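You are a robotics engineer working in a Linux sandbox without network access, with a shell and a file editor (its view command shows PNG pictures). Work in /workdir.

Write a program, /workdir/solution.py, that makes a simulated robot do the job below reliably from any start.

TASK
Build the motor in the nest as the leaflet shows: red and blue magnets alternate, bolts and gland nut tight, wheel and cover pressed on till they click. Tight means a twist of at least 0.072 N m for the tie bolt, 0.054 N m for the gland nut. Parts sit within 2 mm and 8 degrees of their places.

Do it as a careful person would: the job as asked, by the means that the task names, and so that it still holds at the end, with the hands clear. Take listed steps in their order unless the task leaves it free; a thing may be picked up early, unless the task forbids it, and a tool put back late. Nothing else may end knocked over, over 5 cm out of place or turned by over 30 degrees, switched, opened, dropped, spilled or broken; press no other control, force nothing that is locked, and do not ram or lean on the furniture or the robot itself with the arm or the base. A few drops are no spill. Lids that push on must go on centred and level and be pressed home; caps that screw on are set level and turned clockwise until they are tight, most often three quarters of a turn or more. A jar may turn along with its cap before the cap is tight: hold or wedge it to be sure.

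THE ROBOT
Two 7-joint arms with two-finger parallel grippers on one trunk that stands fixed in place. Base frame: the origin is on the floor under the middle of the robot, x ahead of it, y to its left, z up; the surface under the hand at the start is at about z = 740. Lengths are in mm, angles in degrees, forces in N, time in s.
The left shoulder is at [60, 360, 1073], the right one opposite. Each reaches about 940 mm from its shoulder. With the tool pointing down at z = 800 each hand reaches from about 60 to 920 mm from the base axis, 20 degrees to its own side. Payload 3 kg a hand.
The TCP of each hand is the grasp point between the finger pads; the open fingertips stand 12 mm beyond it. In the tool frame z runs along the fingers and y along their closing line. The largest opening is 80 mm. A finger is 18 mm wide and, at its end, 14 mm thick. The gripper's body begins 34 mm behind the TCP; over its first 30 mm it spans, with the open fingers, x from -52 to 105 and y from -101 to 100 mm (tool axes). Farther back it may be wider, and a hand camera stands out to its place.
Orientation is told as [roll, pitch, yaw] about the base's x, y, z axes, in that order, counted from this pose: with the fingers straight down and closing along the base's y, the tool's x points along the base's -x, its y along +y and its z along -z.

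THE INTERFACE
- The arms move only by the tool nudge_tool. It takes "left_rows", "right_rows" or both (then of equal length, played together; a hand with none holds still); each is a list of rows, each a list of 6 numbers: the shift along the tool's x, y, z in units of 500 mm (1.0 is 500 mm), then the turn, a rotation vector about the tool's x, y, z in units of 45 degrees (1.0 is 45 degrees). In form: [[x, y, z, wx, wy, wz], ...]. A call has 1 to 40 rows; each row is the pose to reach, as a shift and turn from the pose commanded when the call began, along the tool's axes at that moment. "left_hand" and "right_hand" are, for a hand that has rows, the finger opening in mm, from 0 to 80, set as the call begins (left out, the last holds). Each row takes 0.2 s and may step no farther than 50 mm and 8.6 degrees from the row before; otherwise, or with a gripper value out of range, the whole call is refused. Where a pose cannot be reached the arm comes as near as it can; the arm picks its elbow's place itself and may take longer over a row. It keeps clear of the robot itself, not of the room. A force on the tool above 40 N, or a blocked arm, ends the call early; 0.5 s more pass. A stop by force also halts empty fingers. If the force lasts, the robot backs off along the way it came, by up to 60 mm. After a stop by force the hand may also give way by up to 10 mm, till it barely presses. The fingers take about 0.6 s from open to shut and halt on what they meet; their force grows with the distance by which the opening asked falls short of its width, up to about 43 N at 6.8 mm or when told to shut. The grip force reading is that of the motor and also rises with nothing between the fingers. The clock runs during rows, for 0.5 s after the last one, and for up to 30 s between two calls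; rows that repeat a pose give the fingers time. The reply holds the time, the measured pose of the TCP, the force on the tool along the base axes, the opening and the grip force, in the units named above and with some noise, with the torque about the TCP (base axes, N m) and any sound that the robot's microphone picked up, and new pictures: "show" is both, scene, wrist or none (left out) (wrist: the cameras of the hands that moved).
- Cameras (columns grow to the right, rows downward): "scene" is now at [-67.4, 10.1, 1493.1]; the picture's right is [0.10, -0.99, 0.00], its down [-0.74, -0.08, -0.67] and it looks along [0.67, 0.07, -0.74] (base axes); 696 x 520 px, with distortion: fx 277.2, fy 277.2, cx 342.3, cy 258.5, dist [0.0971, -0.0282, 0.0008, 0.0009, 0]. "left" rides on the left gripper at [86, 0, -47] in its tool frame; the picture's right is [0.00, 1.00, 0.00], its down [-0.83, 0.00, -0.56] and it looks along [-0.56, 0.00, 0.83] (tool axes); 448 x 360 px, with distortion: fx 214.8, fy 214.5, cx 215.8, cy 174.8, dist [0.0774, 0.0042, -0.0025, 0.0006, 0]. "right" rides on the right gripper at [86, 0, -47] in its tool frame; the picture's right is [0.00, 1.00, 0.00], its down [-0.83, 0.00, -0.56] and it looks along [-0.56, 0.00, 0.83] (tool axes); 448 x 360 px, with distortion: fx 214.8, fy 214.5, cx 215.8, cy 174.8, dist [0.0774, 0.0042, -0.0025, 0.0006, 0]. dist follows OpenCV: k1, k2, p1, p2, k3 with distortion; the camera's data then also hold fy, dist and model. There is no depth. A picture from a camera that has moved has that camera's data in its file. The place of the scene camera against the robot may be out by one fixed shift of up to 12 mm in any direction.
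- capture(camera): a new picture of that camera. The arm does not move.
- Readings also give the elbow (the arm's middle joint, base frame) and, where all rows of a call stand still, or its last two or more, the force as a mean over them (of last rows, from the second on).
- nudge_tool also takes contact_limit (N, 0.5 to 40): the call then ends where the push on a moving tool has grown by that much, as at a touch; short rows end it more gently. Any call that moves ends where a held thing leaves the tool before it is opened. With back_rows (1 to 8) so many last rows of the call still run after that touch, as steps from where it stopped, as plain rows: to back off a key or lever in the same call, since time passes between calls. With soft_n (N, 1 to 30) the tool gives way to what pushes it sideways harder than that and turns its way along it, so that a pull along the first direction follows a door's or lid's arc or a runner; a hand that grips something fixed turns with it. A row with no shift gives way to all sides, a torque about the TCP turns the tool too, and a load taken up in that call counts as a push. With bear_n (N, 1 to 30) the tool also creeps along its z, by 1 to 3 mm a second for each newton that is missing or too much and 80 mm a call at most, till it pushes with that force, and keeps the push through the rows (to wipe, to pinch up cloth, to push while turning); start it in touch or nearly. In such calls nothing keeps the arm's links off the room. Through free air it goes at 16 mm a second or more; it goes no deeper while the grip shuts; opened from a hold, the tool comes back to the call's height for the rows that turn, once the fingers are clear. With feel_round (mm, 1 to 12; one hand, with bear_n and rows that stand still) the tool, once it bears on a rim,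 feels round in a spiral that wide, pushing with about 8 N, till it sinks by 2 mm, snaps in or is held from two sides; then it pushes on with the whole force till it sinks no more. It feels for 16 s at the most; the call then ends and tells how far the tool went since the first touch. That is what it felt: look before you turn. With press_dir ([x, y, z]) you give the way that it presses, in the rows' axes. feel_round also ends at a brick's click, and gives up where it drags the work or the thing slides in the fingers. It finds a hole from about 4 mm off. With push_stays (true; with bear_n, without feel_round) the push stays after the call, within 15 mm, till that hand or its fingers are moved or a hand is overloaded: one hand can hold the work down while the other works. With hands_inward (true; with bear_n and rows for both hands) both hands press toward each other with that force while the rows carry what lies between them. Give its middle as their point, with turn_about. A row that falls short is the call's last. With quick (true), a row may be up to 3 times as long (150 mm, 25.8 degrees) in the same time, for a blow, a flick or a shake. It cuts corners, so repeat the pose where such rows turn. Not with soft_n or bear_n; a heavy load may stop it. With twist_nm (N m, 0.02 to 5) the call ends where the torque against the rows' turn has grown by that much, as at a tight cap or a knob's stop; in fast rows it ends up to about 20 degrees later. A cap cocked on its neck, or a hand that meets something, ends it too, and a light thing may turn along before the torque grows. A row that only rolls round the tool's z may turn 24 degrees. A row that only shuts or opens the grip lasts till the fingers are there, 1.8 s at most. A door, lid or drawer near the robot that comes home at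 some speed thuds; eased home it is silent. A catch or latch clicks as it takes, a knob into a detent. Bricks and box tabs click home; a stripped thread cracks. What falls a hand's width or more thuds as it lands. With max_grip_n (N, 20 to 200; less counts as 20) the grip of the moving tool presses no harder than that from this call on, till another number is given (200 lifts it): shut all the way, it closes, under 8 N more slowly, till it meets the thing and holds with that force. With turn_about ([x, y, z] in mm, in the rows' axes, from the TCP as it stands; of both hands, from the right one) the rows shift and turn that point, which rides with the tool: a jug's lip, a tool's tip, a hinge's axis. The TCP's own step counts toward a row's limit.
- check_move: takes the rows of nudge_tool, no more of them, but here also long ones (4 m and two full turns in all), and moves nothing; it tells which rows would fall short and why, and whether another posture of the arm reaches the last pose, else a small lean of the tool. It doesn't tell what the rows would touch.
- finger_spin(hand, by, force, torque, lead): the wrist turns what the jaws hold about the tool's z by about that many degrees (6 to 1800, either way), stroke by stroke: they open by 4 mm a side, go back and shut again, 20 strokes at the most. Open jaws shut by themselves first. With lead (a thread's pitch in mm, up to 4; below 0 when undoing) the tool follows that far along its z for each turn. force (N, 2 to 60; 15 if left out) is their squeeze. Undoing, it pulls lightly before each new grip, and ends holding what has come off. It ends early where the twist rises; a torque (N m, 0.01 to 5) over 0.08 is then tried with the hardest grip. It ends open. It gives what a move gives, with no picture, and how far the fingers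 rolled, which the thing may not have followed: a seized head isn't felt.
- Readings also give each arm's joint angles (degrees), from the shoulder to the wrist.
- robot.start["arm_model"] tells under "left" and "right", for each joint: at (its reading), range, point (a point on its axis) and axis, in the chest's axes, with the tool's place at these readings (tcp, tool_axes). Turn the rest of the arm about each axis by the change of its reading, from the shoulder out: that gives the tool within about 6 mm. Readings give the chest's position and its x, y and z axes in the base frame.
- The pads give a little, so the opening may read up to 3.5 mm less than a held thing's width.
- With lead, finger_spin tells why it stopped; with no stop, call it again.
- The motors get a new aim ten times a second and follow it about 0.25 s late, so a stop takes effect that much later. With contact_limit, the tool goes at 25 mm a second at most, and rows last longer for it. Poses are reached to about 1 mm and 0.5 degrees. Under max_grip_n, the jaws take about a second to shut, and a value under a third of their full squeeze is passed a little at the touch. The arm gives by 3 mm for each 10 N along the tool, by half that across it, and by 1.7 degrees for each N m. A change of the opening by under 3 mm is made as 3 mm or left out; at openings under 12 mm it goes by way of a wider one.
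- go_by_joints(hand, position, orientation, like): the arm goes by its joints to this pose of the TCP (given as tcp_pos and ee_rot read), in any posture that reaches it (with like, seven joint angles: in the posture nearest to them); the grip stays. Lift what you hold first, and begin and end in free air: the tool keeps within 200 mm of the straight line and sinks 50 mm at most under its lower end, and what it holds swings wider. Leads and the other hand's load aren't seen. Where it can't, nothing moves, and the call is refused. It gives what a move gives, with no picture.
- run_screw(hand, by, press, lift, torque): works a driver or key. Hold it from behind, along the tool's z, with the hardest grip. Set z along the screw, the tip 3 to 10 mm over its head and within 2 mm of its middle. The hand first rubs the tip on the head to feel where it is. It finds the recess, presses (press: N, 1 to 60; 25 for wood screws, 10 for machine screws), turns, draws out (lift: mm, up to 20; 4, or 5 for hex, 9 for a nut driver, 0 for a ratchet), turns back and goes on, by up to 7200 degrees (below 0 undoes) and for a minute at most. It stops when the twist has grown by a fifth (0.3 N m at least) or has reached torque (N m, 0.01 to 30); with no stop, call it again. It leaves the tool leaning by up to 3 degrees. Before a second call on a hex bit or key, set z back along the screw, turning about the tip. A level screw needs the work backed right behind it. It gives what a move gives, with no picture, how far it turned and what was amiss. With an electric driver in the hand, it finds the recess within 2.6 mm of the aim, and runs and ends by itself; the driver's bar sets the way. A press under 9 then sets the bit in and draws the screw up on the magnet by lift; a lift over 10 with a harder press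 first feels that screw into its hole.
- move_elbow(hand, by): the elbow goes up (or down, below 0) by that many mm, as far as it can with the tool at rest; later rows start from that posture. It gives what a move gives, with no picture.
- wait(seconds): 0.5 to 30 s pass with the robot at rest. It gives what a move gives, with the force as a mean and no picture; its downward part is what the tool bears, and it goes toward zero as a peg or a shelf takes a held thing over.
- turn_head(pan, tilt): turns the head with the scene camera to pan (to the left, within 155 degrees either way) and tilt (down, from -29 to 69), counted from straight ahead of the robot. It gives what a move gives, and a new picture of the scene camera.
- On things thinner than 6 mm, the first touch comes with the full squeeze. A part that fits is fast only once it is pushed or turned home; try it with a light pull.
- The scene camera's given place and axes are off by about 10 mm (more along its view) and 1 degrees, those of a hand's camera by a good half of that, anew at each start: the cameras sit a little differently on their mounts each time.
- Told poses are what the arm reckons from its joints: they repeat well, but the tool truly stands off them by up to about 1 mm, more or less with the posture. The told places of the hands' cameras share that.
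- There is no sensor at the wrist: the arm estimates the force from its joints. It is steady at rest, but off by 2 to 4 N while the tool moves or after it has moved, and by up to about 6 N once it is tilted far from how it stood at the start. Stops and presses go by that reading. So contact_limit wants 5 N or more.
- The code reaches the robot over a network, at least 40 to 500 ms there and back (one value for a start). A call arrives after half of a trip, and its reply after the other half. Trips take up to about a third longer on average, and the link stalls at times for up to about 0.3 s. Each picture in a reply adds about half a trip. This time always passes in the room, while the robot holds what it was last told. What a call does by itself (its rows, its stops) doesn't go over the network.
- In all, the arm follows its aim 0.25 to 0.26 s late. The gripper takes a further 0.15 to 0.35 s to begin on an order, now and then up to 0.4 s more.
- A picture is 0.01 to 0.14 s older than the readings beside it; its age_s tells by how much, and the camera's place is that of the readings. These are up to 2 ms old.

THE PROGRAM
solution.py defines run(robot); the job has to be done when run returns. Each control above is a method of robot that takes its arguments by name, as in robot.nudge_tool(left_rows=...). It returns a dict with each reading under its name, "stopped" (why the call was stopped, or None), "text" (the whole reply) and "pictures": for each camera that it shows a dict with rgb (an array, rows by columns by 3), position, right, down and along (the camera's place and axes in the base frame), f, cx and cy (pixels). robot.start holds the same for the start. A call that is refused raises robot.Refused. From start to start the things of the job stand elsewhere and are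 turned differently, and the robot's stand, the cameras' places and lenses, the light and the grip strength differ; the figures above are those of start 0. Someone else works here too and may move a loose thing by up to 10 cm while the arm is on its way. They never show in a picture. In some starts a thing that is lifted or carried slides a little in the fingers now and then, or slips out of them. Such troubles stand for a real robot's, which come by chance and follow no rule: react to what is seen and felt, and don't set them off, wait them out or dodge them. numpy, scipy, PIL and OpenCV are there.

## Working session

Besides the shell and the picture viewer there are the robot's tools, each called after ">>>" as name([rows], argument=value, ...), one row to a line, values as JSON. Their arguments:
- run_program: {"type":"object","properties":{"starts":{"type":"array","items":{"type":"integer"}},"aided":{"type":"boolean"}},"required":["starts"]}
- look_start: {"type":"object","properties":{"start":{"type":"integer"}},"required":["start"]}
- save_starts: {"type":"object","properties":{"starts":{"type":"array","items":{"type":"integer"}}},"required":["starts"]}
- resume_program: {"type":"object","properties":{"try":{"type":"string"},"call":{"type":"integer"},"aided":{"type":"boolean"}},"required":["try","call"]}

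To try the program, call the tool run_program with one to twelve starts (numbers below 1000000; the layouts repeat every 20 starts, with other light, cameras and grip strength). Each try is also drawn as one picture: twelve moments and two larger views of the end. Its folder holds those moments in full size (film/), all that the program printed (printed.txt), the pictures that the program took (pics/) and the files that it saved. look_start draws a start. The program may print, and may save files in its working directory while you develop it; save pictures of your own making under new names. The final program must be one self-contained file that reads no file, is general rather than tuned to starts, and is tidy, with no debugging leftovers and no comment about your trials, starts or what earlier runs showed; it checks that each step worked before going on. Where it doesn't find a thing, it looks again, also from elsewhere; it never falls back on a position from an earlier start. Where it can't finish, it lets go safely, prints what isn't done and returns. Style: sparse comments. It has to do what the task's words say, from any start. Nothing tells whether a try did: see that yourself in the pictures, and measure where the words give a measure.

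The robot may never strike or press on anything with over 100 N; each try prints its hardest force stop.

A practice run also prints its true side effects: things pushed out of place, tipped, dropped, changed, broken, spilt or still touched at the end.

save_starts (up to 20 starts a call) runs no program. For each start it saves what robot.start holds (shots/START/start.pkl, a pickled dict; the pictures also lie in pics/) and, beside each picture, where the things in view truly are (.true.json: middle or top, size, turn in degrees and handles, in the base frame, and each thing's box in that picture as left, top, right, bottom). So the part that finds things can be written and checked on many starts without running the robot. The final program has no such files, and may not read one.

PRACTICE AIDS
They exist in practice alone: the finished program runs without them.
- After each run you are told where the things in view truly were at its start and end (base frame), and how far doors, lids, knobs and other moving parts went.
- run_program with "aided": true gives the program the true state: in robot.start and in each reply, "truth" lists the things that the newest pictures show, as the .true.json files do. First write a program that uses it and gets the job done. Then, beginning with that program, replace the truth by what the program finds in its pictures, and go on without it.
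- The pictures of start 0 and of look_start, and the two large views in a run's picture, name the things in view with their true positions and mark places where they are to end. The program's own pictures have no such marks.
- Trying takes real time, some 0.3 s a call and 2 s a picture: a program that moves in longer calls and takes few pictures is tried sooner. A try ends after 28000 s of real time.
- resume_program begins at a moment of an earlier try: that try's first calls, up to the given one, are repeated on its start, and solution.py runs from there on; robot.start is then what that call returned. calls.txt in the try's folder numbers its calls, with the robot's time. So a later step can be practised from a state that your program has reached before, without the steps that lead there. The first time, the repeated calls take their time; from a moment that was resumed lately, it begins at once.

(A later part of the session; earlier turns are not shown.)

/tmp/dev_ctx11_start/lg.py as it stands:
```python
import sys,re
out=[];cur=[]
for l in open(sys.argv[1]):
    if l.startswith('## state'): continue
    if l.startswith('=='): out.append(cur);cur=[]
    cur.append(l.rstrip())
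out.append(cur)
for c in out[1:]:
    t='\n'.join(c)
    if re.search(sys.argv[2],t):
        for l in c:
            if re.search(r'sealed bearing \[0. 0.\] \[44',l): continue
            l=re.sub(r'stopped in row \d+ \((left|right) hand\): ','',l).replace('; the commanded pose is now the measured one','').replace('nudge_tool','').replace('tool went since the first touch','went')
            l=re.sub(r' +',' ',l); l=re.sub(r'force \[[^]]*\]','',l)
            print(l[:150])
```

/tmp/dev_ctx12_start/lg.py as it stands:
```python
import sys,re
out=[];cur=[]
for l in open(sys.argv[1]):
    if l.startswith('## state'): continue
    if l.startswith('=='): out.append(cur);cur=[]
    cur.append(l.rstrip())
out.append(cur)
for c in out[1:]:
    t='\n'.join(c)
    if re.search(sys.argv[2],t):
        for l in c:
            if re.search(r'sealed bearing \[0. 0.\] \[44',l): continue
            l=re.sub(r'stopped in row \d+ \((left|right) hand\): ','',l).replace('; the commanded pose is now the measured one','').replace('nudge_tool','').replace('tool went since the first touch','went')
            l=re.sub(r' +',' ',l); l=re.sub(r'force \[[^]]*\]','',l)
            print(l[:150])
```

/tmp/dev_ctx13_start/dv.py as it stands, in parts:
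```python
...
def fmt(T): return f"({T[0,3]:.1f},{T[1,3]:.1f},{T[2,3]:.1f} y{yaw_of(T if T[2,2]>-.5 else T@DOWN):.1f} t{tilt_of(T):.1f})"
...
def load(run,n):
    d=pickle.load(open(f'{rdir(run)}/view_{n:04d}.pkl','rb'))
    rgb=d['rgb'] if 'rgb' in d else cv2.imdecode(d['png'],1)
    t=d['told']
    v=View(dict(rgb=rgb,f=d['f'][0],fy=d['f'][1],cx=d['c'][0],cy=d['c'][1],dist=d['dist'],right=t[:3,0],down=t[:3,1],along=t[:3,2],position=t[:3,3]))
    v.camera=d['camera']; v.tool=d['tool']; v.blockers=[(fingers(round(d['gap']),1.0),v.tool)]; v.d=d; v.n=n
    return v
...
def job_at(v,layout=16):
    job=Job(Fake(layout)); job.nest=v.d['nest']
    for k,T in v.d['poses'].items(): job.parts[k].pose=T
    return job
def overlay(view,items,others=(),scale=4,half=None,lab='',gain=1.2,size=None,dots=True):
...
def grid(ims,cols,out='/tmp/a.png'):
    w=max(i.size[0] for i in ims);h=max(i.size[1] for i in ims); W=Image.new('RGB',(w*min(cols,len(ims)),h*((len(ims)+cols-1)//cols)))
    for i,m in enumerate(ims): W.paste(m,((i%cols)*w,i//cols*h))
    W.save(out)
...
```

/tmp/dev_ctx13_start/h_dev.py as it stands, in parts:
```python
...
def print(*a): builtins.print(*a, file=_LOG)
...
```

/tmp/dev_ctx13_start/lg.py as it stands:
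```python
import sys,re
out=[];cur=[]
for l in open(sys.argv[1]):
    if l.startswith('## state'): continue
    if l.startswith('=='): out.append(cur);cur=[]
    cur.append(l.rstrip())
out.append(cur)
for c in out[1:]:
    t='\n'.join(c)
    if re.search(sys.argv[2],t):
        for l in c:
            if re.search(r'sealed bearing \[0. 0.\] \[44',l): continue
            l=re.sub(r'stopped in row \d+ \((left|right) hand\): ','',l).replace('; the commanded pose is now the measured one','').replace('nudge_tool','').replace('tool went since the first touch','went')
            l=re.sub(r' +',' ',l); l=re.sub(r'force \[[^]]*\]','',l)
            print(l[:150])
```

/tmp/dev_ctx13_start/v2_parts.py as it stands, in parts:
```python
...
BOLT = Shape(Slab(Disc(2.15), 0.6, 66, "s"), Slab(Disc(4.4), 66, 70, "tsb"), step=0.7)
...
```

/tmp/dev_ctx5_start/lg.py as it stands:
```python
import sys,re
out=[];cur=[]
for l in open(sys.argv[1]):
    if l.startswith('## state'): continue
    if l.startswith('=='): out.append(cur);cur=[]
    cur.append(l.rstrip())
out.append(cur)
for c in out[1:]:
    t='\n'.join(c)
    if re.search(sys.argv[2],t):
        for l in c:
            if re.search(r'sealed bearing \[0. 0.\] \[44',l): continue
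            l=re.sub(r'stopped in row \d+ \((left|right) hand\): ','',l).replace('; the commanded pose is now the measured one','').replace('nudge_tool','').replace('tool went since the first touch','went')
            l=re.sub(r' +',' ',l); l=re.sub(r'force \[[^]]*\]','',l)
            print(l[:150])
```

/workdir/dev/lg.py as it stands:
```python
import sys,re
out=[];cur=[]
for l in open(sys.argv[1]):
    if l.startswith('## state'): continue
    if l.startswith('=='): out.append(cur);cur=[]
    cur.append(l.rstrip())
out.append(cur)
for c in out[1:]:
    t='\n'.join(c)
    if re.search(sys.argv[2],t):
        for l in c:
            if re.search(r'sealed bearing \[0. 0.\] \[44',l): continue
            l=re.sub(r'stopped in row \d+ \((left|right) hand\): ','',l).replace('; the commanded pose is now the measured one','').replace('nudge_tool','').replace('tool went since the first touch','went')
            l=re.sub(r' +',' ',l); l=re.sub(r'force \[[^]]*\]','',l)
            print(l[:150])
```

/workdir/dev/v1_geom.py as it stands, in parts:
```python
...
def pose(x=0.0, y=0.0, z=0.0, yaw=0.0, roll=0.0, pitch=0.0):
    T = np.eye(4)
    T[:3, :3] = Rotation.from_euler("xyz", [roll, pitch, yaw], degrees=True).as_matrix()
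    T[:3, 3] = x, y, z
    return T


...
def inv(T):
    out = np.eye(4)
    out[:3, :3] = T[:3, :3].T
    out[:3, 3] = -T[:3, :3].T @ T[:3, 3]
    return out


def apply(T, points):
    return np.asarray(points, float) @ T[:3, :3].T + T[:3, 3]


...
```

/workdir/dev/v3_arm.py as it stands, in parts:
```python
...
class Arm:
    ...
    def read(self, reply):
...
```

```bash
cd /workdir/dev; cat v3_arm.py | sed -n 60,277p
```

```text
        self.clicks, self.cramped = 0, False
        self.read(start)
        self.aim = self.told.copy()
        self.opening = self.gap

    def read(self, reply):
        key = self.side + "_"
        roll, pitch, yaw = reply[key + "ee_rot"]
        self.told = pose(*reply[key + "tcp_pos"], yaw, roll, pitch) @ DOWN
        self.force = np.array(reply[key + "contact_force"], float)
        self.gap, self.joints = reply[key + "finger_gap"], np.array(reply[key + "joint angles"])
        self.reply = reply
        self.clicks += any("heard" in line and ("click" in line or "snap" in line) for line in reply["text"].splitlines())
        return reply

    @property
    def tool(self):
        return shifted(self.told, *-self.bias)

    @property
    def target(self):
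        return shifted(self.aim, *-self.bias)

    @property
    def load(self):
        """The pose of the part in the hand."""
        return self.tool @ inv(self.grasp)

    def chain(self, joints):
        """The tool's pose and the joints' pivots and axes at these angles."""
        turns = Rotation.from_rotvec(self.axes * (joints - self.zero)[:, None], degrees=True).as_matrix()
        T, pivots, axes = np.eye(4), [], []
        for turn, pivot, axis in zip(turns, self.pivots, self.axes):
            pivots.append(apply(T, pivot))
            axes.append(T[:3, :3] @ axis)
            T = T @ np.block([[turn, (pivot - turn @ pivot)[:, None]], [0, 0, 0, 1]])
        return T @ self.end, np.array(pivots), np.array(axes)

    def posture(self, T):
        """Joint angles for this pose with the elbow well up, or None."""
        joints = easy = np.array([-self.sign * self.bearing(T), 10, 0, 115, 0, 60, np.clip(self.swing(T), -190, 100)])
        stiff = 0.002 * np.array([0.3, 0.1, 2.0, 0.1, 0.5, 0.1, 0.02])
        for _ in range(40):
            now, pivots, axes = self.chain(joints)
            J = np.vstack([np.radians(np.cross(axes, now[:3, 3] - pivots)).T, 4 * axes.T])
            error = np.r_[T[:3, 3] - now[:3, 3], 4 * untwist(T @ inv(now))[3:]]
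            step = np.linalg.solve(J.T @ J + np.diag(stiff + 0.02), J.T @ error + stiff * (easy - joints))
            joints = np.clip(joints + step / max(1, np.abs(step).max() / 25), self.limits[0] + 6, self.limits[1] - 6)
            if np.abs(step).max() < 0.3:
                break
        return joints if np.linalg.norm(error) < 3 else None

    def bearing(self, T):
        return np.degrees(np.arctan2(T[..., 1, 3] - self.shoulder[1], T[..., 0, 3] - self.shoulder[0]))

    def swing(self, T):
        """The last joint's angle for this pose, about: it can go from -209 to 119."""
        return wrap(self.sign * (heading(T) - self.bearing(T)) + 45) - 45

    def wrist(self, T):
        axis = T[..., :3, 2]
        centre = T[..., :3, 3] - WRIST_BACK * axis
        return centre + WRIST_OUT * square_to(self.shoulder - centre, axis)

    def stretch(self, T):
        return np.linalg.norm(self.wrist(T) - self.shoulder, axis=-1)

    def forearm(self, wrist):
        """The way from the wrist back along the forearm, with the elbow up."""
        d = self.shoulder - wrist
        far = np.linalg.norm(d, axis=-1, keepdims=True)
        angle = np.arccos(np.clip((FOREARM ** 2 + far ** 2 - UPPER_ARM ** 2) / (2 * FOREARM * far), -1, 1)) + np.radians(12.1)
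        return d / far * np.cos(angle) + square_to(UP, d / far) * np.sin(angle)

    def bend(self, T):
        """The sixth joint's angle for this pose with the elbow up, about: it can go down to -33."""
        wrist, axis = self.wrist(T), T[..., :3, 2]
        out = unit((wrist - self.shoulder) * (1, 1, 0))
        hand, arm = (np.arctan2((way * out).sum(-1), way[..., 2]) for way in (axis, -self.forearm(wrist)))
        aside = np.abs((axis * np.cross(UP, out)).sum(-1))
        return np.where(aside > 0.7, 90 * aside, wrap(np.degrees(hand - arm)))

    def strain(self, T):
        """How awkward the pose is for this arm; endless where it is out of reach."""
        stretch, swing, across = self.stretch(T), np.abs(self.swing(T) + 45), -self.sign * T[..., 1, 3]
        cost = (0.4 * np.maximum(0, stretch - 690) + 0.004 * stretch + 0.015 * np.abs(self.swing(T))
                + 0.1 * np.maximum(0, swing - 128) + 0.02 * np.maximum(0, across))
        free = (across < 110 + 0.6 * np.maximum(0, T[..., 0, 3] - 430)) & (self.bend(T) > -28)
        return np.where((stretch > 195) & (stretch < STRETCH) & (swing < 152) & free, cost, np.inf)

    def body(self, poses):
        """Points on the hand, the wrist and the forearm."""
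        poses = np.asarray(poses)
        axis, wrist = poses[:, :3, 2], self.wrist(poses)
        centre = poses[:, :3, 3] - WRIST_BACK * axis
        bent = (self.bend(poses) > 20)[:, None]
        for _ in range(2):
            wrist = np.where(bent, centre + WRIST_OUT * square_to(self.forearm(wrist), axis), wrist)
        inward = self.sign * unit(np.cross(wrist - centre, axis))
        back = square_to(self.forearm(wrist), inward)
        frame = np.stack([back, inward, self.sign * np.cross(back, inward)], 1)
        return np.concatenate([spread(poses, HAND_SKIN), wrist[:, None] + WRIST_SKIN @ frame], 1)

    def drawn_in(self, T, spare=4.0, least=0.0):
        """The pose, moved level toward the shoulder as far as the reach demands, or out to the least stretch."""
        back = unit(np.r_[self.shoulder[:2] - T[:2, 3], 0])
        for _ in range(3):
            stretch = self.stretch(T)
            T = shifted(T, *back * (stretch - np.clip(stretch, least, STRETCH - spare)))
        return T

    def leaned(self, T, pivot, spare=6.0):
        """The pose, leaned about the pivot toward the shoulder as far as the reach demands."""
        axis = unit(np.cross(UP, self.shoulder - pivot))
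        for angle in np.arange(0, 45, 0.5):
            P = about(pivot, axis * angle) @ T
            if self.stretch(P) < STRETCH - spare:
                break
        return P

    def between(self, A, B, step=40.0, turn=7.5):
        """Poses from A to B, turning the way that the wrist allows."""
        spin = self.sign * (self.swing(B) - self.swing(A)) + self.bearing(B) - self.bearing(A)
        lean_a, lean_b = (untwist(pose(yaw=-heading(T)) @ T @ DOWN)[3:] for T in (A, B))
        if abs(wrap(spin)) < 12:
            spin = wrap(spin)
        angle = abs(spin) * (1 + np.radians(max(lean(A), lean(B))) / 3) + np.linalg.norm(lean_b - lean_a)
        n = int(max(1, np.ceil(np.linalg.norm(B[:3, 3] - A[:3, 3]) / step), np.ceil(angle / turn)))
        return [pose(*A[:3, 3] + s * (B[:3, 3] - A[:3, 3]), heading(A) + s * spin)
                @ twist(np.r_[0, 0, 0, lean_a + s * (lean_b - lean_a)]) @ DOWN for s in np.arange(1, n + 1) / n]

    def call(self, name, **arguments):
        """A control that leaves the arm where it has come to."""
        try:
            reply = self.read(getattr(self.robot, name)(hand=self.side, **arguments))
        except self.robot.Refused:
            self.read(self.robot.wait(seconds=0.5))
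            raise
        finally:
            self.aim = self.told.copy()
        self.check_hold()
        return reply

    def play(self, poses, gap=None, rest=0, show=False, **options):
        """Runs through the poses; returns the reason if the arm was stopped on the way."""
        poses = [shifted(T, *self.bias) for T in poses]
        poses += [poses[-1]] * rest
        if gap is not None:
            self.opening = options[self.side + "_hand"] = float(np.clip(gap, 0, 80))
        stopped = None
        while poses and not stopped:
            steps = [untwist(inv(self.aim) @ T) for T in poses[:40]]
            n = next((i for i, s in enumerate(steps) if np.linalg.norm(s[3:]) > 120), len(steps))
            if show and n == len(poses):
                options["show"] = "wrist"
            options[self.side + "_rows"] = [[float(v) for v in np.r_[s[:3] / 500, s[3:] / 45]] for s in steps[:n]]
            stopped = self.read(self.robot.nudge_tool(**options))["stopped"]
            options.pop(self.side + "_hand", None)
            self.aim, poses = poses[n - 1], poses[n:]
            miss = untwist(inv(self.aim) @ self.told)
            if not stopped and (np.linalg.norm(miss[:3]) > 16 or np.linalg.norm(miss[3:]) > 8) and "bear_n" not in options:
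                stopped, self.cramped = "fell short", True
        if stopped or "bear_n" in options:
            self.aim = self.told.copy()
        elif rest >= 2 and np.linalg.norm(self.force) < 5 and "contact_limit" not in options:
            self.aim = self.aim @ twist(miss * (0.8, 0.8, 0.8, 0.5, 0.5, 0.5))
        self.check_hold()
        if "blocked" in (stopped or ""):
            self.lift_elbow()
        return stopped

    def check_hold(self):
        if self.part and (self.gap < max(1.0, 0.3 * self.hold.width) or "left the tool" in (self.reply["stopped"] or "")):
            part, self.part = self.part, None
            part.pose, part.lost = self.load, True
            raise Trouble(f"the {part.name} slipped out of the {self.side} hand")

    def move(self, T, step=40.0, **options):
        return self.play(self.between(self.target, T, step), **options)

    def swing_to(self, T):
        """Goes to T by the joints, which also puts the elbow up again."""
        goal = shifted(T, *self.bias)
        angles = Rotation.from_matrix((goal @ DOWN)[:3, :3]).as_euler("xyz", degrees=True)
        like, self.cramped = self.posture(T), False
        return self.call("go_by_joints", position=goal[:3, 3].tolist(), orientation=angles.tolist(),
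                         **({} if like is None else {"like": like.tolist()}))["stopped"]

    def lift_elbow(self):
        """Brings the elbow up again where it has drifted to a side."""
        pivots = self.chain(self.joints)[1]
        axis, out = unit(pivots[5] - pivots[0]), pivots[3] - pivots[0]
        out -= axis * (out @ axis)
        droop, aim = np.linalg.norm(out) * np.hypot(*axis[:2]) - out[2], self.aim
        if droop > (40 if self.part else 12):
            self.call("move_elbow", by=float(droop))
            self.aim = aim

    def grip(self, gap, rest=3, **options):
        return self.play([self.target], gap=gap, rest=rest, **options)

    def bear(self, force, rest, **options):
        """Pushes straight down with that force, then eases off. What is over 30 N is added only if no click has come."""
        way, clicks = {"press_dir": (-self.aim[2, :3]).tolist()} if lean(self.aim) > 2 else {}, self.clicks
        self.play([self.target], rest=rest, bear_n=min(force, 30), **way, **options)
        if force > 30 and self.clicks == clicks:
            self.play([shifted(self.target, z=(30 - force) / 3)], rest=2)
        self.play([self.target], rest=4, bear_n=3, **way)

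    def view(self):
        """The picture that came with the last reply, or a new one."""
        if self.side not in (self.reply.get("pictures") or {}):
            self.play([self.target], rest=2, show=True)
        view = View(self.reply["pictures"][self.side], self.fix, self.shift)
        view.tool = view.told @ inv(MOUNT)
        view.blockers = [(fingers(round(self.gap), 1.0), view.tool)]
        self.bias += 0.7 * (self.told[:3, 3] - view.tool[:3, 3] - self.bias)
        return view
```

```bash
cd /workdir/dev; ls -d ../runs/038*; python3 lg.py ../runs/038_start360/log.txt '== fit bolt 3' | head -90
```

```text
../runs/038_start360
../runs/038_start361
../runs/038_start362
../runs/038_start365
../runs/038_start367
../runs/038_start370
../runs/038_start372
../runs/038_start375
== fit bolt 3 t=1321
 confirm v397 True 0.77 [-0.57 -0.45 0.04 0.15 0.19 -0. ] (104.3,-163.4,4.0 y-0.0 t0.2) TRUE[104, -163, 39] z4..74 y-90 t0
 confirm v398 True 0.59 [ 0.08 0.26 -0. -0.2 0.07 0.02] (104.3,-163.2,4.0 y0.0 t0.3) TRUE[104, -163, 39] z4..74 y-90 t0
 confirm v398 True 0.65 [ 0.14 0.22 0.06 0.03 -0.06 -0. ] (104.5,-163.1,4.1 y-0.0 t0.2) TRUE[104, -163, 39] z4..74 y-90 t0
 gripped left (-0.5,0.3,55.3 y-30.0 t180.0) lean 0 cost 3 gap 3.2 j [ 42. 62. -20. 65. 20. 56. -9.]
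 [403 ] heard: thud
DROPPED bolt 3 row 6 of 21 at (79.5,-136.1,65.0 y14.7 t0.1)
 confirm v408 False 0.25 [ 0.01 -0.08 -0.01 -0.02 0.2 0. ] (104.9,-163.1,4.0 y0.0 t0.2) TRUE[104, -199, 39] z4..74 y-90 t0
 recognise v410 174 0.65 (62.2,-207.9,2.6 y79.5 t88.2) TRUE[68, -173, 3] z-4..11 y172 t88
 FOUND bolt 3 (62.2,-207.9,2.6 y79.5 t88.2) TRUE[68, -173, 3] z-4..11 y172 t88
 STROKE bolt 3 (62.2,-207.9,2.6 y79.5 t88.2) (0, array([-0.59, 0.81, 0. ])) 81 False
 confirm v415 True 0.81 [ 0.44 0.12 0.11 0.14 -0.34 -0.05] (99.1,-306.6,5.1 y-0.1 t0.4) TRUE[98, -308, 159] z92..226 y-90 t0
 confirm v416 True 0.75 [ 0.16 -0.42 0.02 -0.1 -0.22 0.15] (99.7,-307.2,5.2 y0.1 t0.6) TRUE[98, -308, 159] z92..226 y-90 t0
 confirm v416 True 0.75 [ 0.07 -0.22 0.02 -0.02 -0.05 0.47] (99.3,-306.8,5.2 y0.4 t0.4) TRUE[98, -308, 159] z92..226 y-90 t0
 gripped right (0.2,-0.0,199.1 y0.0 t179.8) lean 1 cost 3 gap 42.1 j [21. 31. -5. 93. 3. 55. 14.]
DROPPED driver row 6 of 19 at (109.8,-280.4,90.5 y0.6 t0.9)
 STROKE bolt 3 (62.2,-207.9,2.6 y79.5 t88.2) (0, array([-0.59, 0.81, 0. ])) 81 False
 confirm v425 True 0.74 [ 1.07 0.34 0.33 0.44 -0.82 -0.71] (99.7,-307.9,5.4 y-0.7 t0.9) TRUE[97, -309, 159] z91..226 y-90 t1
 FOUND driver (99.7,-307.9,5.4 y-0.7 t0.9) TRUE[97, -309, 159] z91..226 y-90 t1
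 confirm v426 True 0.8 [ 0.21 0.35 -0.04 0.33 0.03 -2. ] (99.9,-306.1,5.4 y0.1 t1.1) TRUE[97, -309, 159] z91..226 y-90 t1
 confirm v427 True 0.76 [ 0.11 -0.48 -0.02 -0.11 -0.27 0.16] (100.5,-306.8,5.4 y0.3 t1.3) TRUE[97, -309, 159] z91..226 y-90 t1
 confirm v427 True 0.75 [-0.01 -0.23 0.04 -0. -0.01 0.36] (99.9,-306.3,5.4 y0.4 t1.1) TRUE[97, -309, 159] z91..226 y-90 t1
 gripped right (0.2,-0.0,199.2 y-0.0 t179.8) lean 1 cost 4 gap 41.9 j [ 26. 31. -11. 94. 8. 54. 12.]
 in hand v431 0.72 0 [ 0.15 -0.07 0.24 0.3 0.05 -0.17] load (143.3,-172.2,26.8 y0.1 t0.2) TRUE[143, -173, 181] z113..248 y-90 t0
 confirm v431 True 0.44 [-0.84 -1. -0.02 0.03 -0.01 0.31] (66.5,-203.9,2.6 y79.8 t88.1) TRUE[68, -173, 3] z-4..11 y172 t88
 STROKE bolt 3 (66.5,-203.9,2.6 y79.8 t88.1) (0, array([-0.59, 0.81, 0. ])) 89 False
 in hand v436 0.72 0 [ 0.14 -0.09 0.25 0.31 -0.01 -0.23] load (138.5,-155.1,27.1 y0.2 t0.2) TRUE[138, -155, 181] z114..248 y-90 t0
 confirm v436 True 0.48 [-0.02 -1.71 -0.01 -0. 0. -1.84] (61.7,-203.4,2.6 y84.4 t88.1) TRUE[61, -172, 3] z-4..10 y166 t88
 STROKE bolt 3 (61.7,-203.4,2.6 y84.4 t88.1) (0, array([-0.95, -0.31, 0. ])) 171 False
 [438 ] row 23 (right): touch
 in hand v441 0.7 0 [ 0.11 -0.08 0.27 0.32 -0.07 -0.14] load (92.8,-174.0,82.4 y-0.1 t0.2) TRUE[93, -175, 236] z169..303 y-90 t0
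 confirm v441 True 0.56 [-0.2 -1.6 -0.02 0.04 0. -1.11] (48.4,-202.8,2.5 y89.7 t88.1) TRUE[47, -172, 3] z-4..10 y-7 t88
 STROKE bolt 3 (48.4,-202.8,2.5 y89.7 t88.1) None 182 False
 in hand v442 0.75 0 [ 0.12 -0.06 0.25 0.16 -0.03 -0.16] load (99.8,-305.9,79.2 y-0.1 t0.2) TRUE[100, -306, 233] z166..300 y-90 t0
 lowered to 0.5 (100.9,-306.3,5.5 y-0.1 t0.2) 
 sunk [ 0.2 -0.3 0.5]
 confirm v446 True 0.77 [-1.24 -0.41 0.16 -0.07 0.23 -1.42] (100.3,-306.7,5.1 y0.2 t0.2) TRUE[100, -307, 159] z92..226 y-90 t1
 confirm v449 True 0.46 [ 0.33 -0.04 0.01 0.01 -0. 0.43] (45.0,-202.9,2.5 y-89.9 t88.1) TRUE[47, -172, 3] z-4..10 y-7 t88
 confirm v450 True 0.57 [ 0.27 -0.46 0.04 0.03 -0. 0.41] (48.5,-206.3,2.5 y-89.5 t88.1) TRUE[47, -172, 3] z-4..10 y-7 t88
 confirm v450 True 0.52 [-0.04 0.04 -0.86 -0.09 -0. 0.19] (48.0,-202.8,1.7 y-89.7 t88.2) TRUE[47, -172, 3] z-4..10 y-7 t88
the bolt 3 was not gripped well
 STROKE bolt 3 (48.0,-202.8,1.7 y-89.7 t88.2) None 97 False
 confirm v459 True 0.56 [ 0.21 0.15 0.01 0.03 0. -0.51] (44.9,-206.7,1.7 y-90.3 t88.1) TRUE[47, -172, 3] z-4..10 y-8 t88
 confirm v462 True 0.66 [ 0.09 -0.25 -0.02 0.04 -0. 0.22] (48.2,-206.9,1.7 y-90.0 t88.1) TRUE[47, -172, 3] z-4..10 y-8 t88
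 confirm v463 True 0.84 [-0.76 -0.4 -0.12 -0.07 0. -0.21] (47.3,-206.3,1.6 y-90.2 t88.2) TRUE[47, -172, 3] z-4..10 y-8 t88
 confirm v463 True 0.71 [-0.63 -0.19 0.81 -0.63 0. -0.27] (47.4,-207.1,2.9 y-90.3 t88.7) TRUE[47, -172, 3] z-4..10 y-8 t88
 [465 ] row 1 (right): touch
 [466 ] row 1 (right): touch
the fingers were stopped short of the bolt 3
 STROKE bolt 3 (47.4,-207.1,2.9 y-90.3 t88.7) None 63 False
 confirm v469 True 0.45 [ 0.03 -0.63 -0.01 0.02 0. -0.34] (44.2,-202.7,2.8 y-90.7 t88.7) TRUE[47, -172, 3] z-4..10 y-8 t88
 confirm v470 True 0.49 [ 0.06 -0.17 -0.01 0. -0. 0.1 ] (44.3,-202.9,2.8 y-90.6 t88.7) TRUE[47, -172, 3] z-4..10 y-8 t88
 confirm v471 True 0.57 [-0.38 -0.4 0.02 0.05 -0. -0.35] (46.7,-206.3,2.8 y-90.9 t88.7) TRUE[47, -172, 3] z-4..10 y-8 t88
 confirm v471 True 0.53 [-0.23 -0.13 -0.29 -0.19 0. -0.45] (46.8,-203.0,2.7 y-91.0 t88.9) TRUE[47, -172, 3] z-4..10 y-8 t88
the bolt 3 was not gripped well
```

```bash
cd /workdir/dev; cat > /tmp/v.py <<'E'
exec(open('/workdir/dev/dv.py').read())
run='038_start360'
ims=[]
for n in (449,450,459,462,463,469):
    v=load(run,n); job=job_at(v,0); p=job.parts['bolt 3']
    T=job.nest@pose(47.3,-206.3,2.5,-90.2)@pose(pitch=88.2)
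    print(fmt(inv(job.nest)@p.pose), apply(inv(job.nest),p.middle))
    ims.append(overlay(v,[(BOLT,p.pose)],size=400,lab=str(n)))
grid(ims,3)
E
python3 /tmp/v.py; sed -n 150,458p v1_geom.py
```

```text
(48.4,-202.8,2.5 y-90.4 t88.1) [  48.59 -167.54    3.69]
(45.0,-202.9,2.5 y-89.9 t88.1) [  44.92 -167.58    3.7 ]
(48.0,-202.8,1.7 y-89.7 t88.2) [  47.88 -167.54    2.85]
(44.9,-206.7,1.7 y-90.3 t88.1) [  45.09 -171.39    2.85]
(48.2,-206.9,1.7 y-90.0 t88.1) [  48.18 -171.64    2.83]
(47.4,-207.1,2.9 y-90.3 t88.7) [  47.55 -171.82    3.64]
        return Poly([(x + a, y - b), (x + a, y + b), (x - a, y + b), (x - a, y - b)])
    quarter = [(a, b - cut), (a - cut, b)]
    half = quarter + [(-u, v) for u, v in quarter[::-1]]
    return Poly(np.array(half + [(-u, -v) for u, v in half]) + (x, y))


def rounded(a, r):
    """Square of half size a with corners of that radius."""
    angles = np.radians([quarter + t for quarter in range(0, 360, 90) for t in (0, 30, 60, 90)])
    return Poly((a - r) * np.repeat(corners(1), 4, 0) + r * np.c_[np.cos(angles), np.sin(angles)])


def corners(d):
    return [(d, d), (-d, d), (-d, -d), (d, -d)]


def hull(points):
    return Poly(cv2.convexHull(np.round(points[:, :2], 1).astype(np.float32))[:, 0])


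class Slab:
    """An upright prism. show: its edges worth matching (top, sides, bottom, holes' rims)."""

    def __init__(self, outline, z0, z1, show="", holes=()):
        self.outline, self.z0, self.z1, self.show = outline, z0, z1, show
        self.holes = [h if isinstance(h, tuple) else (h, z0 - 1, z1 + 1) for h in holes]
        self.points = np.array([(x, y, z) for z in (z0, z1) for x, y in outline.p])

    def distance(self, q):
        return np.maximum(self.outline.outside(q), np.maximum(self.z0 - q[..., 2], q[..., 2] - self.z1))

    def hides(self, points, eye, grow):
        ray = eye - points + 1e-6
        offset, flat = points[:, :2] - self.outline.c, (ray[:, :2] ** 2).sum(1)
        middle = -(offset * ray[:, :2]).sum(1) / flat
        half = np.sqrt(np.maximum(middle ** 2 - ((offset ** 2).sum(1) - (self.outline.r + grow) ** 2) / flat, 0))
        levels = (np.array([self.z0 + 0.1, self.z1 - 0.1]) - points[:, 2:]) / ray[:, 2:]
        near = np.maximum(np.maximum(levels.min(1), middle - half), 0.003)
        far = np.minimum(np.minimum(levels.max(1), middle + half), 1.0)
        hidden = far > near
        if hidden.any():
            t = near[hidden, None] + (far - near)[hidden, None] * np.linspace(0.01, 0.99, 11)
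            q = points[hidden, None] + t[..., None] * ray[hidden, None]
            inside = self.outline.outside(q) < grow
            for hole, low, high in self.holes:
                inside &= ~((hole.outside(q) < -grow) & (q[..., 2] >= low) & (q[..., 2] <= high))
            hidden[hidden] = inside.any(1)
        return hidden


class Shape:
    """A thing made of slabs, with further marks (outline, z) on its faces; those in under show only from below."""

    def __init__(self, *slabs, marks=(), under=(), step=1.2):
        self.slabs, self.step, self.unders = slabs, step, len(under)
        rims = [*under, *marks]
        for s in slabs:
            rims += [(s.outline, z) for key, z in (("t", s.z1), ("b", s.z0)) if key in s.show]
            rims += [(hole, s.z1) for hole, low, high in s.holes if "h" in s.show and low < s.z1 < high]
        self.rims = []
        for outline, z in rims:
            p, out = outline.rim(step)
            zero = np.zeros(len(p))
            self.rims.append((np.c_[p, zero + z], np.c_[-out[:, 1], out[:, 0], zero], np.c_[out, zero]))
        self.points = np.vstack([s.points for s in slabs])
        self.height = self.points[:, 2].max()
        self.middle = (self.points.min(0) + self.points.max(0)) / 2
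        self.core = np.average([s.points.mean(0) for s in slabs], 0, [(s.outline.r + 2) ** 2 * (s.z1 - s.z0 + 1) for s in slabs])
        self.radius = np.linalg.norm(self.points - self.middle, axis=1).max()

    def distance(self, q):
        return np.min([s.distance(q) for s in self.slabs], 0)

    @functools.lru_cache(None)
    def skin(self, step):
        """Points on the surface, about that far apart."""
        points = []
        for s in self.slabs:
            rim = s.outline.rim(step)[0]
            rim = np.vstack([rim, s.outline.p]) if isinstance(s.outline, Poly) else rim
            face = lattice(s.outline.r, step)[:, :2] + s.outline.c
            face = face[s.outline.outside(face) < -1]
            points += [(*p, z) for z in np.linspace(s.z0, s.z1, int((s.z1 - s.z0) / step) + 2) for p in rim]
            points += [(*p, z) for z in (s.z0, s.z1) for p in face]
        points = np.array(points)
        return points[self.distance(points) > -0.5]

    def hides(self, points, eye, grow):
        return np.any([s.hides(points, eye, grow) for s in self.slabs], 0)

    def edges(self, eye):
        """Points, tangents, outward normals and curve numbers of the edges seen from eye."""
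        curves = list(self.rims)
        for s in self.slabs:
            if "s" in s.show:
                p, out = s.outline.sides(eye)
                z = np.arange(s.z0 + 1, s.z1 - 0.5, 1.5 * self.step)
                n = len(p) * len(z)
                curves.append((np.c_[np.repeat(p, len(z), 0), np.tile(z, len(p))], np.tile([0, 0, 1.0], (n, 1)),
                               np.c_[np.repeat(out, len(z), 0), np.zeros(n)]))
        ids = np.concatenate([np.full(len(c[0]), i) for i, c in enumerate(curves)])
        P, T, N = (np.vstack([c[k] for c in curves]) for k in range(3))
        seen = ~self.hides(P, eye, -0.25) & ((ids >= self.unders) | (eye[2] < 0))
        return P[seen], T[seen], N[seen], ids[seen]


# ---------------------------------------------------------------- pictures

class View:
    """One picture; told is the camera's pose as reported, camera the corrected one."""

    def __init__(self, picture, fix=np.eye(4), shift=0.0):
        self.rgb = picture["rgb"]
        self.image = self.rgb.astype(np.float32)
        self.f = np.array([picture["f"], picture.get("fy", picture["f"])])
        self.c = np.array([picture["cx"], picture["cy"]])
        self.dist = np.array(picture.get("dist", np.zeros(5)), float)
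        self.told = np.eye(4)
        axes = np.array([picture["right"], picture["down"], picture["along"]]).T
        self.told[:3, :3] = Rotation.from_matrix(axes).as_matrix()
        self.told[:3, 3] = np.add(picture["position"], shift)
        self.camera, self.blockers = self.told @ fix, []
        self.size = np.array(self.rgb.shape[1::-1])
        self._fields = {}
        grey = self.image.mean(2)
        soft = np.log(cv2.GaussianBlur(self.image, (0, 0), 0.7) + 4)
        self.tint = soft[..., ::2] - soft[..., 1:2]
        self.noise = max(0.4, 1.48 * np.median(np.abs(cv2.Laplacian(grey, cv2.CV_32F))) / 3.0)

    def correct(self, fix, shift):
        self.told = shifted(self.told, *shift)
        self.camera, self.blockers = self.told @ fix, [(shape, shifted(T, *shift)) for shape, T in self.blockers]

    def pixels(self, q):
        """Pixels of points given in the camera's frame."""
        depth = np.maximum(q[..., 2], 1e-3)
        x, y = np.clip(q[..., 0] / depth, -1.9, 1.9), np.clip(q[..., 1] / depth, -1.9, 1.9)
        k1, k2, p1, p2, k3 = self.dist
        r2 = np.minimum(x * x + y * y, 2.6)
        g = 1 + r2 * (k1 + r2 * (k2 + r2 * k3))
        return np.stack([x * g + 2 * p1 * x * y + p2 * (r2 + 2 * x * x),
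                         y * g + p1 * (r2 + 2 * y * y) + 2 * p2 * x * y], -1) * self.f + self.c

    def project(self, points):
        return self.pixels(apply(inv(self.camera), points))

    def colours(self, points, others, image):
        """What the image holds at those of the points that show."""
        uv = self.project(points)
        return sample(image, uv[self.within(uv) & unhidden(points, self.camera[:3, 3], (*others, *self.blockers))])

    def on_level(self, uv, z):
        K = np.array([[self.f[0], 0, self.c[0]], [0, self.f[1], self.c[1]], [0, 0, 1]])
        n = cv2.undistortPoints(np.asarray(uv, float).reshape(-1, 1, 2), K, self.dist).reshape(-1, 2)
        rays = np.c_[n, np.ones(len(n))] @ self.camera[:3, :3].T
        return self.camera[:3, 3] + rays * (z - self.camera[2, 3]) / np.minimum(rays[:, 2:], -1e-3)

    def within(self, uv, border=3):
        return ((uv >= border) & (uv <= self.size - 1 - border)).all(-1)

    def outline(self, things, grow=0):
        """Mask of the pixels that these (shape, pose) cover, grown by that many pixels."""
        mask = np.zeros(self.rgb.shape[:2], np.uint8)
        for shape, T in things:
            for slab in shape.slabs:
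                q = apply(inv(self.camera) @ T, np.vstack([slab.points, (slab.points + np.roll(slab.points, 1, 0)) / 2]))
                if (q[:, 2] > 5).sum() > 2:
                    uv = np.round(8 * self.pixels(q[q[:, 2] > 5])).astype(np.int32)
                    cv2.fillConvexPoly(mask, cv2.convexHull(uv), 1, shift=3)
        brush = np.ones((2 * abs(grow) + 1,) * 2, np.uint8)
        return (cv2.dilate if grow > 0 else cv2.erode)(mask, brush) > 0

    def field(self, blur):
        """Edge strength by direction, as a vector at twice the edge's angle, of length below 1."""
        if blur not in self._fields:
            soft = cv2.GaussianBlur(self.image, (0, 0), blur)
            gx, gy = (cv2.Sobel(soft, cv2.CV_32F, *d, ksize=3) / 8 for d in ((1, 0), (0, 1)))
            xx, yy, xy = (gx * gx).mean(2), (gy * gy).mean(2), (gx * gy).mean(2)
            level = (0.03 * soft.mean(2) + 1.0) / np.hypot(blur, 1.0) + 0.7 * self.noise / blur ** 2
            self._fields[blur] = np.dstack([xx - yy, 2 * xy]) / (xx + yy + level ** 2)[..., None]
        return self._fields[blur]


def sample(image, uv):
    n = uv.size // 2
    flat = np.zeros((n // 256 + 1, 256, 2), np.float32)
    flat.reshape(-1, 2)[:n] = uv.reshape(-1, 2)
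    out = cv2.remap(image, flat, None, cv2.INTER_LINEAR, borderMode=cv2.BORDER_REPLICATE)
    return out.reshape(-1, *image.shape[2:])[:n].reshape(uv.shape[:-1] + image.shape[2:])


def unhidden(points, eye, things):
    """Which points none of the things (shape, pose) hides from the eye."""
    seen = np.ones(len(points), bool)
    for shape, T in things:
        back = inv(T)
        q, e = apply(back, points), apply(back, eye)
        near = np.linalg.norm(np.cross(shape.middle - e, unit(q - e)), axis=1) < shape.radius + 1
        if near.any():
            seen[near] &= ~shape.hides(q[near], e, 0.6)
    return seen


def visible_edges(view, shape, Q, others):
    """The edges that show with the shape at Q (camera frame): points, outward normals, curves, pixels, pixel normals."""
    P, T, N, ids = shape.edges(inv(Q)[:3, 3])
    uv = view.pixels(apply(Q, P))
    d = view.pixels(apply(Q, P + 0.1 * T)) - uv
    n = np.c_[d[:, 1], -d[:, 0]] / (np.linalg.norm(d, axis=1)[:, None] + 1e-9)
    keep = view.within(uv) & unhidden(apply(view.camera @ Q, P), view.camera[:3, 3], (*others, *view.blockers))
    return P[keep], N[keep], ids[keep], uv[keep], n[keep]


def nearest_edges(view, uv, n, window):
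    """Offset along n to the best edge within the window, and a weight from its contrast."""
    steps = np.arange(-window - 1.5, window + 1.51, 0.5)
    t = np.c_[-n[:, 1], n[:, 0]]
    line = uv[:, None] + steps[None, :, None] * n[:, None]
    profile = sum(sample(view.image, line + k * t[:, None]) for k in (-1.2, -0.4, 0.4, 1.2)) / 4
    slope = (profile[:, 4:] + 2 * profile[:, 3:-1] - 2 * profile[:, 1:-3] - profile[:, :-4]) / 4
    g = np.sqrt((slope ** 2).mean(2))
    at = steps[3:-3]
    mid = g[:, 1:-1]
    peaks = np.where((mid >= g[:, :-2]) & (mid >= g[:, 2:]), mid, 0)
    k = (np.sqrt(peaks) * np.exp(-0.5 * (at / (0.7 * window)) ** 2)).argmax(1)
    i = np.arange(len(k))
    a, b, c = g[i, k], g[i, k + 1], g[i, k + 2]
    offset = at[k] + 0.25 * (a - c) / np.minimum(a - 2 * b + c, -1e-6)
    level = 0.035 * profile.mean((1, 2)) + 0.8 * view.noise + 0.5
    strength = peaks[i, k] ** 2
    return np.clip(offset, -window - 1, window + 1), strength / (strength + level ** 2)


class Fit:
    def __init__(self, x, score, count):
        self.x, self.score, self.count, self.pose = x, score, count, None


def refine(views, shape, place, x0, sigma, others=(), windows=(4, 3, 2, 1.5, 1.5), start=None, slack=0.3):
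    """Fits the numbers x, where place(x, view) is the shape's pose in the camera's frame, to the pictures' edges.

    x0 and sigma are the prior; each curve may also grow or shrink by about slack mm."""
    x0, sigma = np.array(x0, float), np.array(sigma, float)
    x = x0.copy() if start is None else np.array(start, float)
    m, curves = len(x), len(shape.rims) + len(shape.slabs)
    grown = np.zeros(curves)
    prior = np.r_[1 / sigma ** 2, np.full(curves, 1 / slack ** 2)]
    for window in windows:
        rows = []
        for view in views:
            Q = place(x, view)
            P, N, ids, _, n = visible_edges(view, shape, Q, others)
            if len(P) < 4:
                continue
            P = P + N * grown[ids, None]
            uv = view.pixels(apply(Q, P))
            J = np.zeros((len(P), m + curves))
            for k in range(m):
                moved = view.pixels(apply(place(x + 0.01 * np.eye(m)[k], view), P))
                J[:, k] = ((moved - uv) * n).sum(1) / 0.01
            J[np.arange(len(P)), m + ids] = ((view.pixels(apply(Q, P + 0.01 * N)) - uv) * n).sum(1) / 0.01
            rows.append((J, *nearest_edges(view, uv, n, window)))
        if not rows:
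            return Fit(x, 0.0, 0)
        J, r, w = (np.concatenate(c) for c in zip(*rows))
        step = np.zeros(m + curves)
        for scale in (0.6, 0.4, 0.3):
            weight = w / (1 + ((r - J @ step) / (scale * window)) ** 2) ** 2
            H = J.T @ (J * weight[:, None]) + np.diag(prior)
            step = np.linalg.solve(H, J.T @ (weight * r) - prior * np.r_[x - x0, grown])
        x, grown = x + step[:m], grown + step[m:]
    score = float(np.mean(w * np.exp(-0.5 * ((r - J @ step) / 0.7) ** 2)))
    return Fit(x, score, len(r))


def lattice(span, step, heights=(0.0,)):
    g = np.arange(-int(span / step), int(span / step) + 1) * step
    return np.array([(x, y, z) for x in g for y in g for z in heights], float)


def scan(views, shape, poses, shifts, others=(), blur=1.2, most=140):
    """For each pose the shift at which the shape's edges match the pictures best: [(score, pose)], best first."""
    found = []
    for T in poses:
        total, weight = 0.0, 1e-6
        for view in views:
            back = inv(view.camera)
            P, _, _, _, n = visible_edges(view, shape, back @ T, others)
            if len(P) < 12:
                continue
            pick = np.linspace(0, len(P) - 1, min(most, len(P))).astype(int)
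            uv = view.pixels(apply(back @ T, P[pick])[None] + (shifts @ back[:3, :3].T)[:, None])
            along = np.c_[n[pick, 0] ** 2 - n[pick, 1] ** 2, 2 * n[pick, 0] * n[pick, 1]]
            total = total + len(P) * ((sample(view.field(blur), uv) * along).sum(-1) * view.within(uv, 1)).mean(1)
            weight += len(P)
        found.append((float(np.max(total) / weight), shifted(T, *shifts[np.argmax(total)])))
    return sorted(found, key=lambda f: -f[0])


def settle(views, shape, T, sigma, others=(), **options):
    """The shape's pose near T as the pictures show it; sigma is the doubt in shift and turn about its middle."""
    middle = apply(T, shape.middle)

    def moved(x):
        return shifted(about(middle, x[3:]) @ T, *x[:3])

    fit = refine(views, shape, lambda x, view: inv(view.camera) @ moved(x), np.zeros(6), sigma, others, **options)
    fit.pose = moved(fit.x)
    return fit
```

View /tmp/a.png

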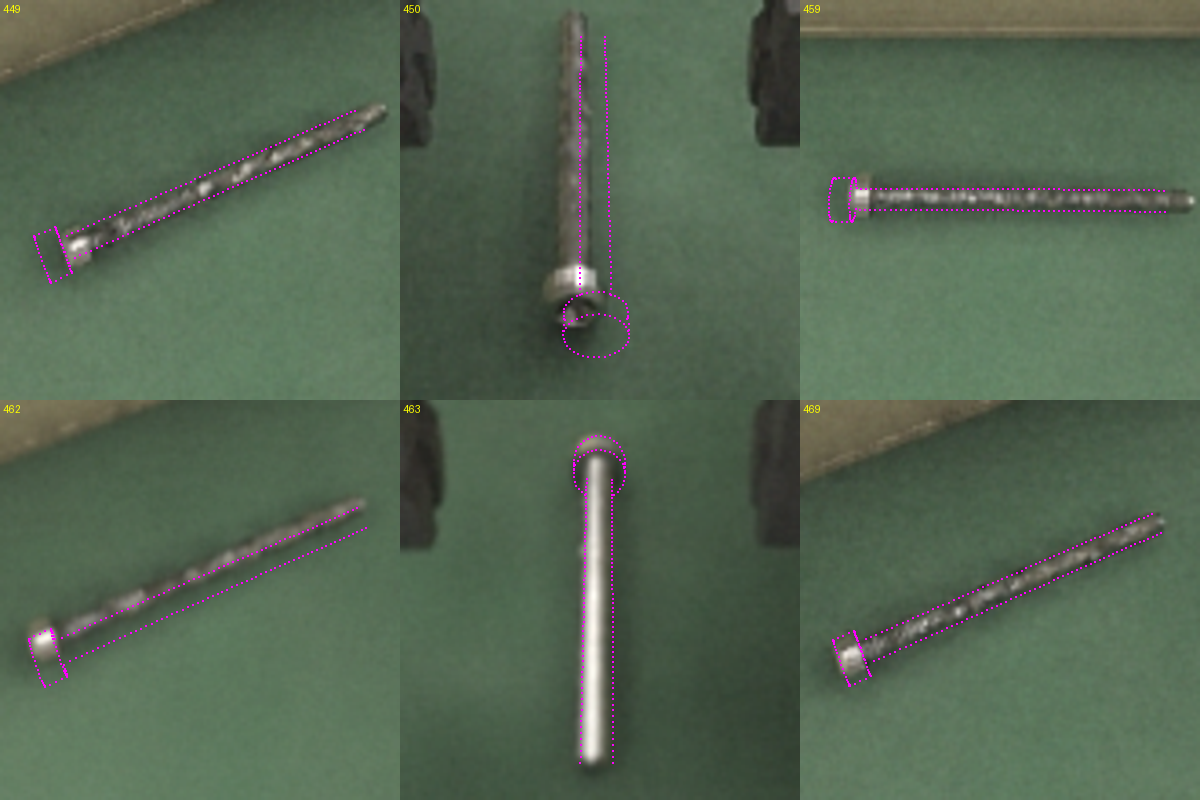

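```bash
cd /workdir/dev; python3 lg.py ../runs/038_start361/log.txt '== fit rotor' | head -80
```

```text
== fit rotor t=342
 confirm v100 True 0.72 [ 0.15 -0.32 -0.23 -0.31 0.31 -0.29] (-11.2,141.2,-0.0 y22.3 t0.5) TRUE[-11, 141, 57] z0..115 y-158 t0
 confirm v101 True 0.6 [ 0.55 0.19 -0.44 0.07 -0.4 0.05] (-10.2,141.5,-0.5 y22.3 t0.1) TRUE[-11, 141, 57] z0..115 y-158 t0
 confirm v101 True 0.64 [ 0.09 0.12 0.1 0.03 -0.16 -0.03] (-10.9,141.4,0.1 y22.3 t0.3) TRUE[-11, 141, 57] z0..115 y-158 t0
 gripped left (-0.2,0.1,94.3 y-30.0 t180.0) lean 0 cost 3 gap 9.4 j [ 9. 30. 2. 114. -2. 36. 5.]
DROPPED rotor row 4 of 13 at (-8.8,106.2,65.3 y16.7 t0.3)
 recognise v112 2113 0.25 (15.4,144.0,44.0 y-93.6 t89.4) TRUE[6, 81, 27] z-15..70 y177 t66
 recognise v120 2113 0.24 (15.6,144.2,44.2 y-93.7 t89.5) TRUE[6, 81, 27] z-15..70 y177 t66
 recognise v128 2125 0.24 (15.8,144.0,44.1 y-93.9 t89.5) TRUE[6, 81, 27] z-15..70 y177 t66
 recognise v148 2120 0.25 (7.0,26.4,61.8 y20.6 t121.1) TRUE[6, 81, 27] z-15..70 y177 t66
 recognise v157 2313 0.26 (15.4,143.1,44.7 y-93.9 t90.1) TRUE[6, 81, 27] z-15..70 y177 t66
 recognise v165 2166 0.26 (15.9,143.5,44.5 y-94.0 t89.9) TRUE[6, 81, 27] z-15..70 y177 t66
 recognise v173 2269 0.26 (15.7,143.4,44.7 y-94.0 t90.1) TRUE[6, 81, 27] z-15..70 y177 t66
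 recognise v181 2438 0.22 (20.4,143.1,44.5 y-96.6 t89.9) TRUE[6, 81, 27] z-15..70 y177 t66
 recognise v203 2139 0.36 (3.1,133.7,4.3 y-70.2 t65.2) TRUE[6, 81, 27] z-15..70 y177 t66
 recognise v212 2237 0.27 (16.1,143.2,44.8 y-94.3 t90.2) TRUE[6, 81, 27] z-15..70 y177 t66
 recognise v220 2106 0.28 (4.9,131.2,0.5 y-19.6 t62.0) TRUE[6, 81, 27] z-15..70 y177 t66
 recognise v228 2112 0.25 (6.3,27.0,63.5 y50.1 t122.8) TRUE[6, 81, 27] z-15..70 y177 t66
 FOUND rotor (3.1,133.7,4.3 y-70.2 t65.2) TRUE[6, 81, 27] z-15..70 y177 t66
 confirm v232 True 0.48 [-0.53 0.24 -0.12 0.06 0.05 0.83] (1.8,133.9,4.2 y-69.4 t65.3) TRUE[6, 81, 27] z-15..70 y177 t66
 confirm v233 True 0.56 [ 0.29 0.01 0.07 -0.55 -0.04 0.12] (2.0,135.6,3.8 y-69.3 t64.7) TRUE[6, 81, 27] z-15..70 y177 t66
 confirm v233 True 0.47 [ 0.42 -0.02 -0.56 0.55 0.08 -0.01] (2.2,134.1,4.2 y-69.4 t65.8) TRUE[6, 81, 27] z-15..70 y177 t66
 [235 ] row 2 (left): touch
 [236 ] row 1 (left): touch
the fingers were stopped short of the rotor
 confirm v238 True 0.49 [-0.68 0.11 0.05 -0.2 0.01 -0.63] (3.1,134.2,4.0 y-70.1 t65.6) TRUE[7, 81, 27] z-15..69 y177 t66
 confirm v239 True 0.51 [-0.4 0. 0.02 -0.08 -0. 0.08] (3.6,135.1,4.0 y-70.0 t65.6) TRUE[7, 81, 27] z-15..69 y177 t66
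 confirm v239 True 0.44 [ 0.47 -0.04 -0.26 0.38 0.01 -0.26] (3.8,134.3,4.1 y-70.3 t66.0) TRUE[7, 81, 27] z-15..69 y177 t66
 gripped left (0.5,-0.1,59.0 y-10.0 t100.1) lean 15 cost 29 gap 32.8 j [ -5. 43. 20. 112. -4. 18. -73.]
 HANDED False
 [244 ] row 3 (left): touch
 ASIDE (-148.4,189.9,16.6 y-50.3 t90.1)
 confirm v247 True 0.41 [-0.8 0.34 -0.18 -0.22 -0.13 -0.15] (-151.4,189.3,15.8 y-50.2 t89.7) TRUE[-122, 138, 16] z-3..36 y-150 t90
 confirm v248 True 0.46 [ 0. 0.36 -0.27 0.63 0.36 0.85] (-150.1,186.2,16.2 y-49.4 t90.4) TRUE[-122, 138, 16] z-3..36 y-150 t90
 confirm v248 True 0.41 [-0.83 0.07 0.1 -0.13 -0.07 -0.18] (-151.0,189.4,15.7 y-50.4 t89.5) TRUE[-122, 138, 16] z-3..36 y-150 t90
 gripped left (0.4,-0.1,27.9 y-10.0 t89.9) lean 1 cost 8 gap 8.8 j [ 4. 28. 6. 138. -9. 14. -43.]
TIME LIMIT
```

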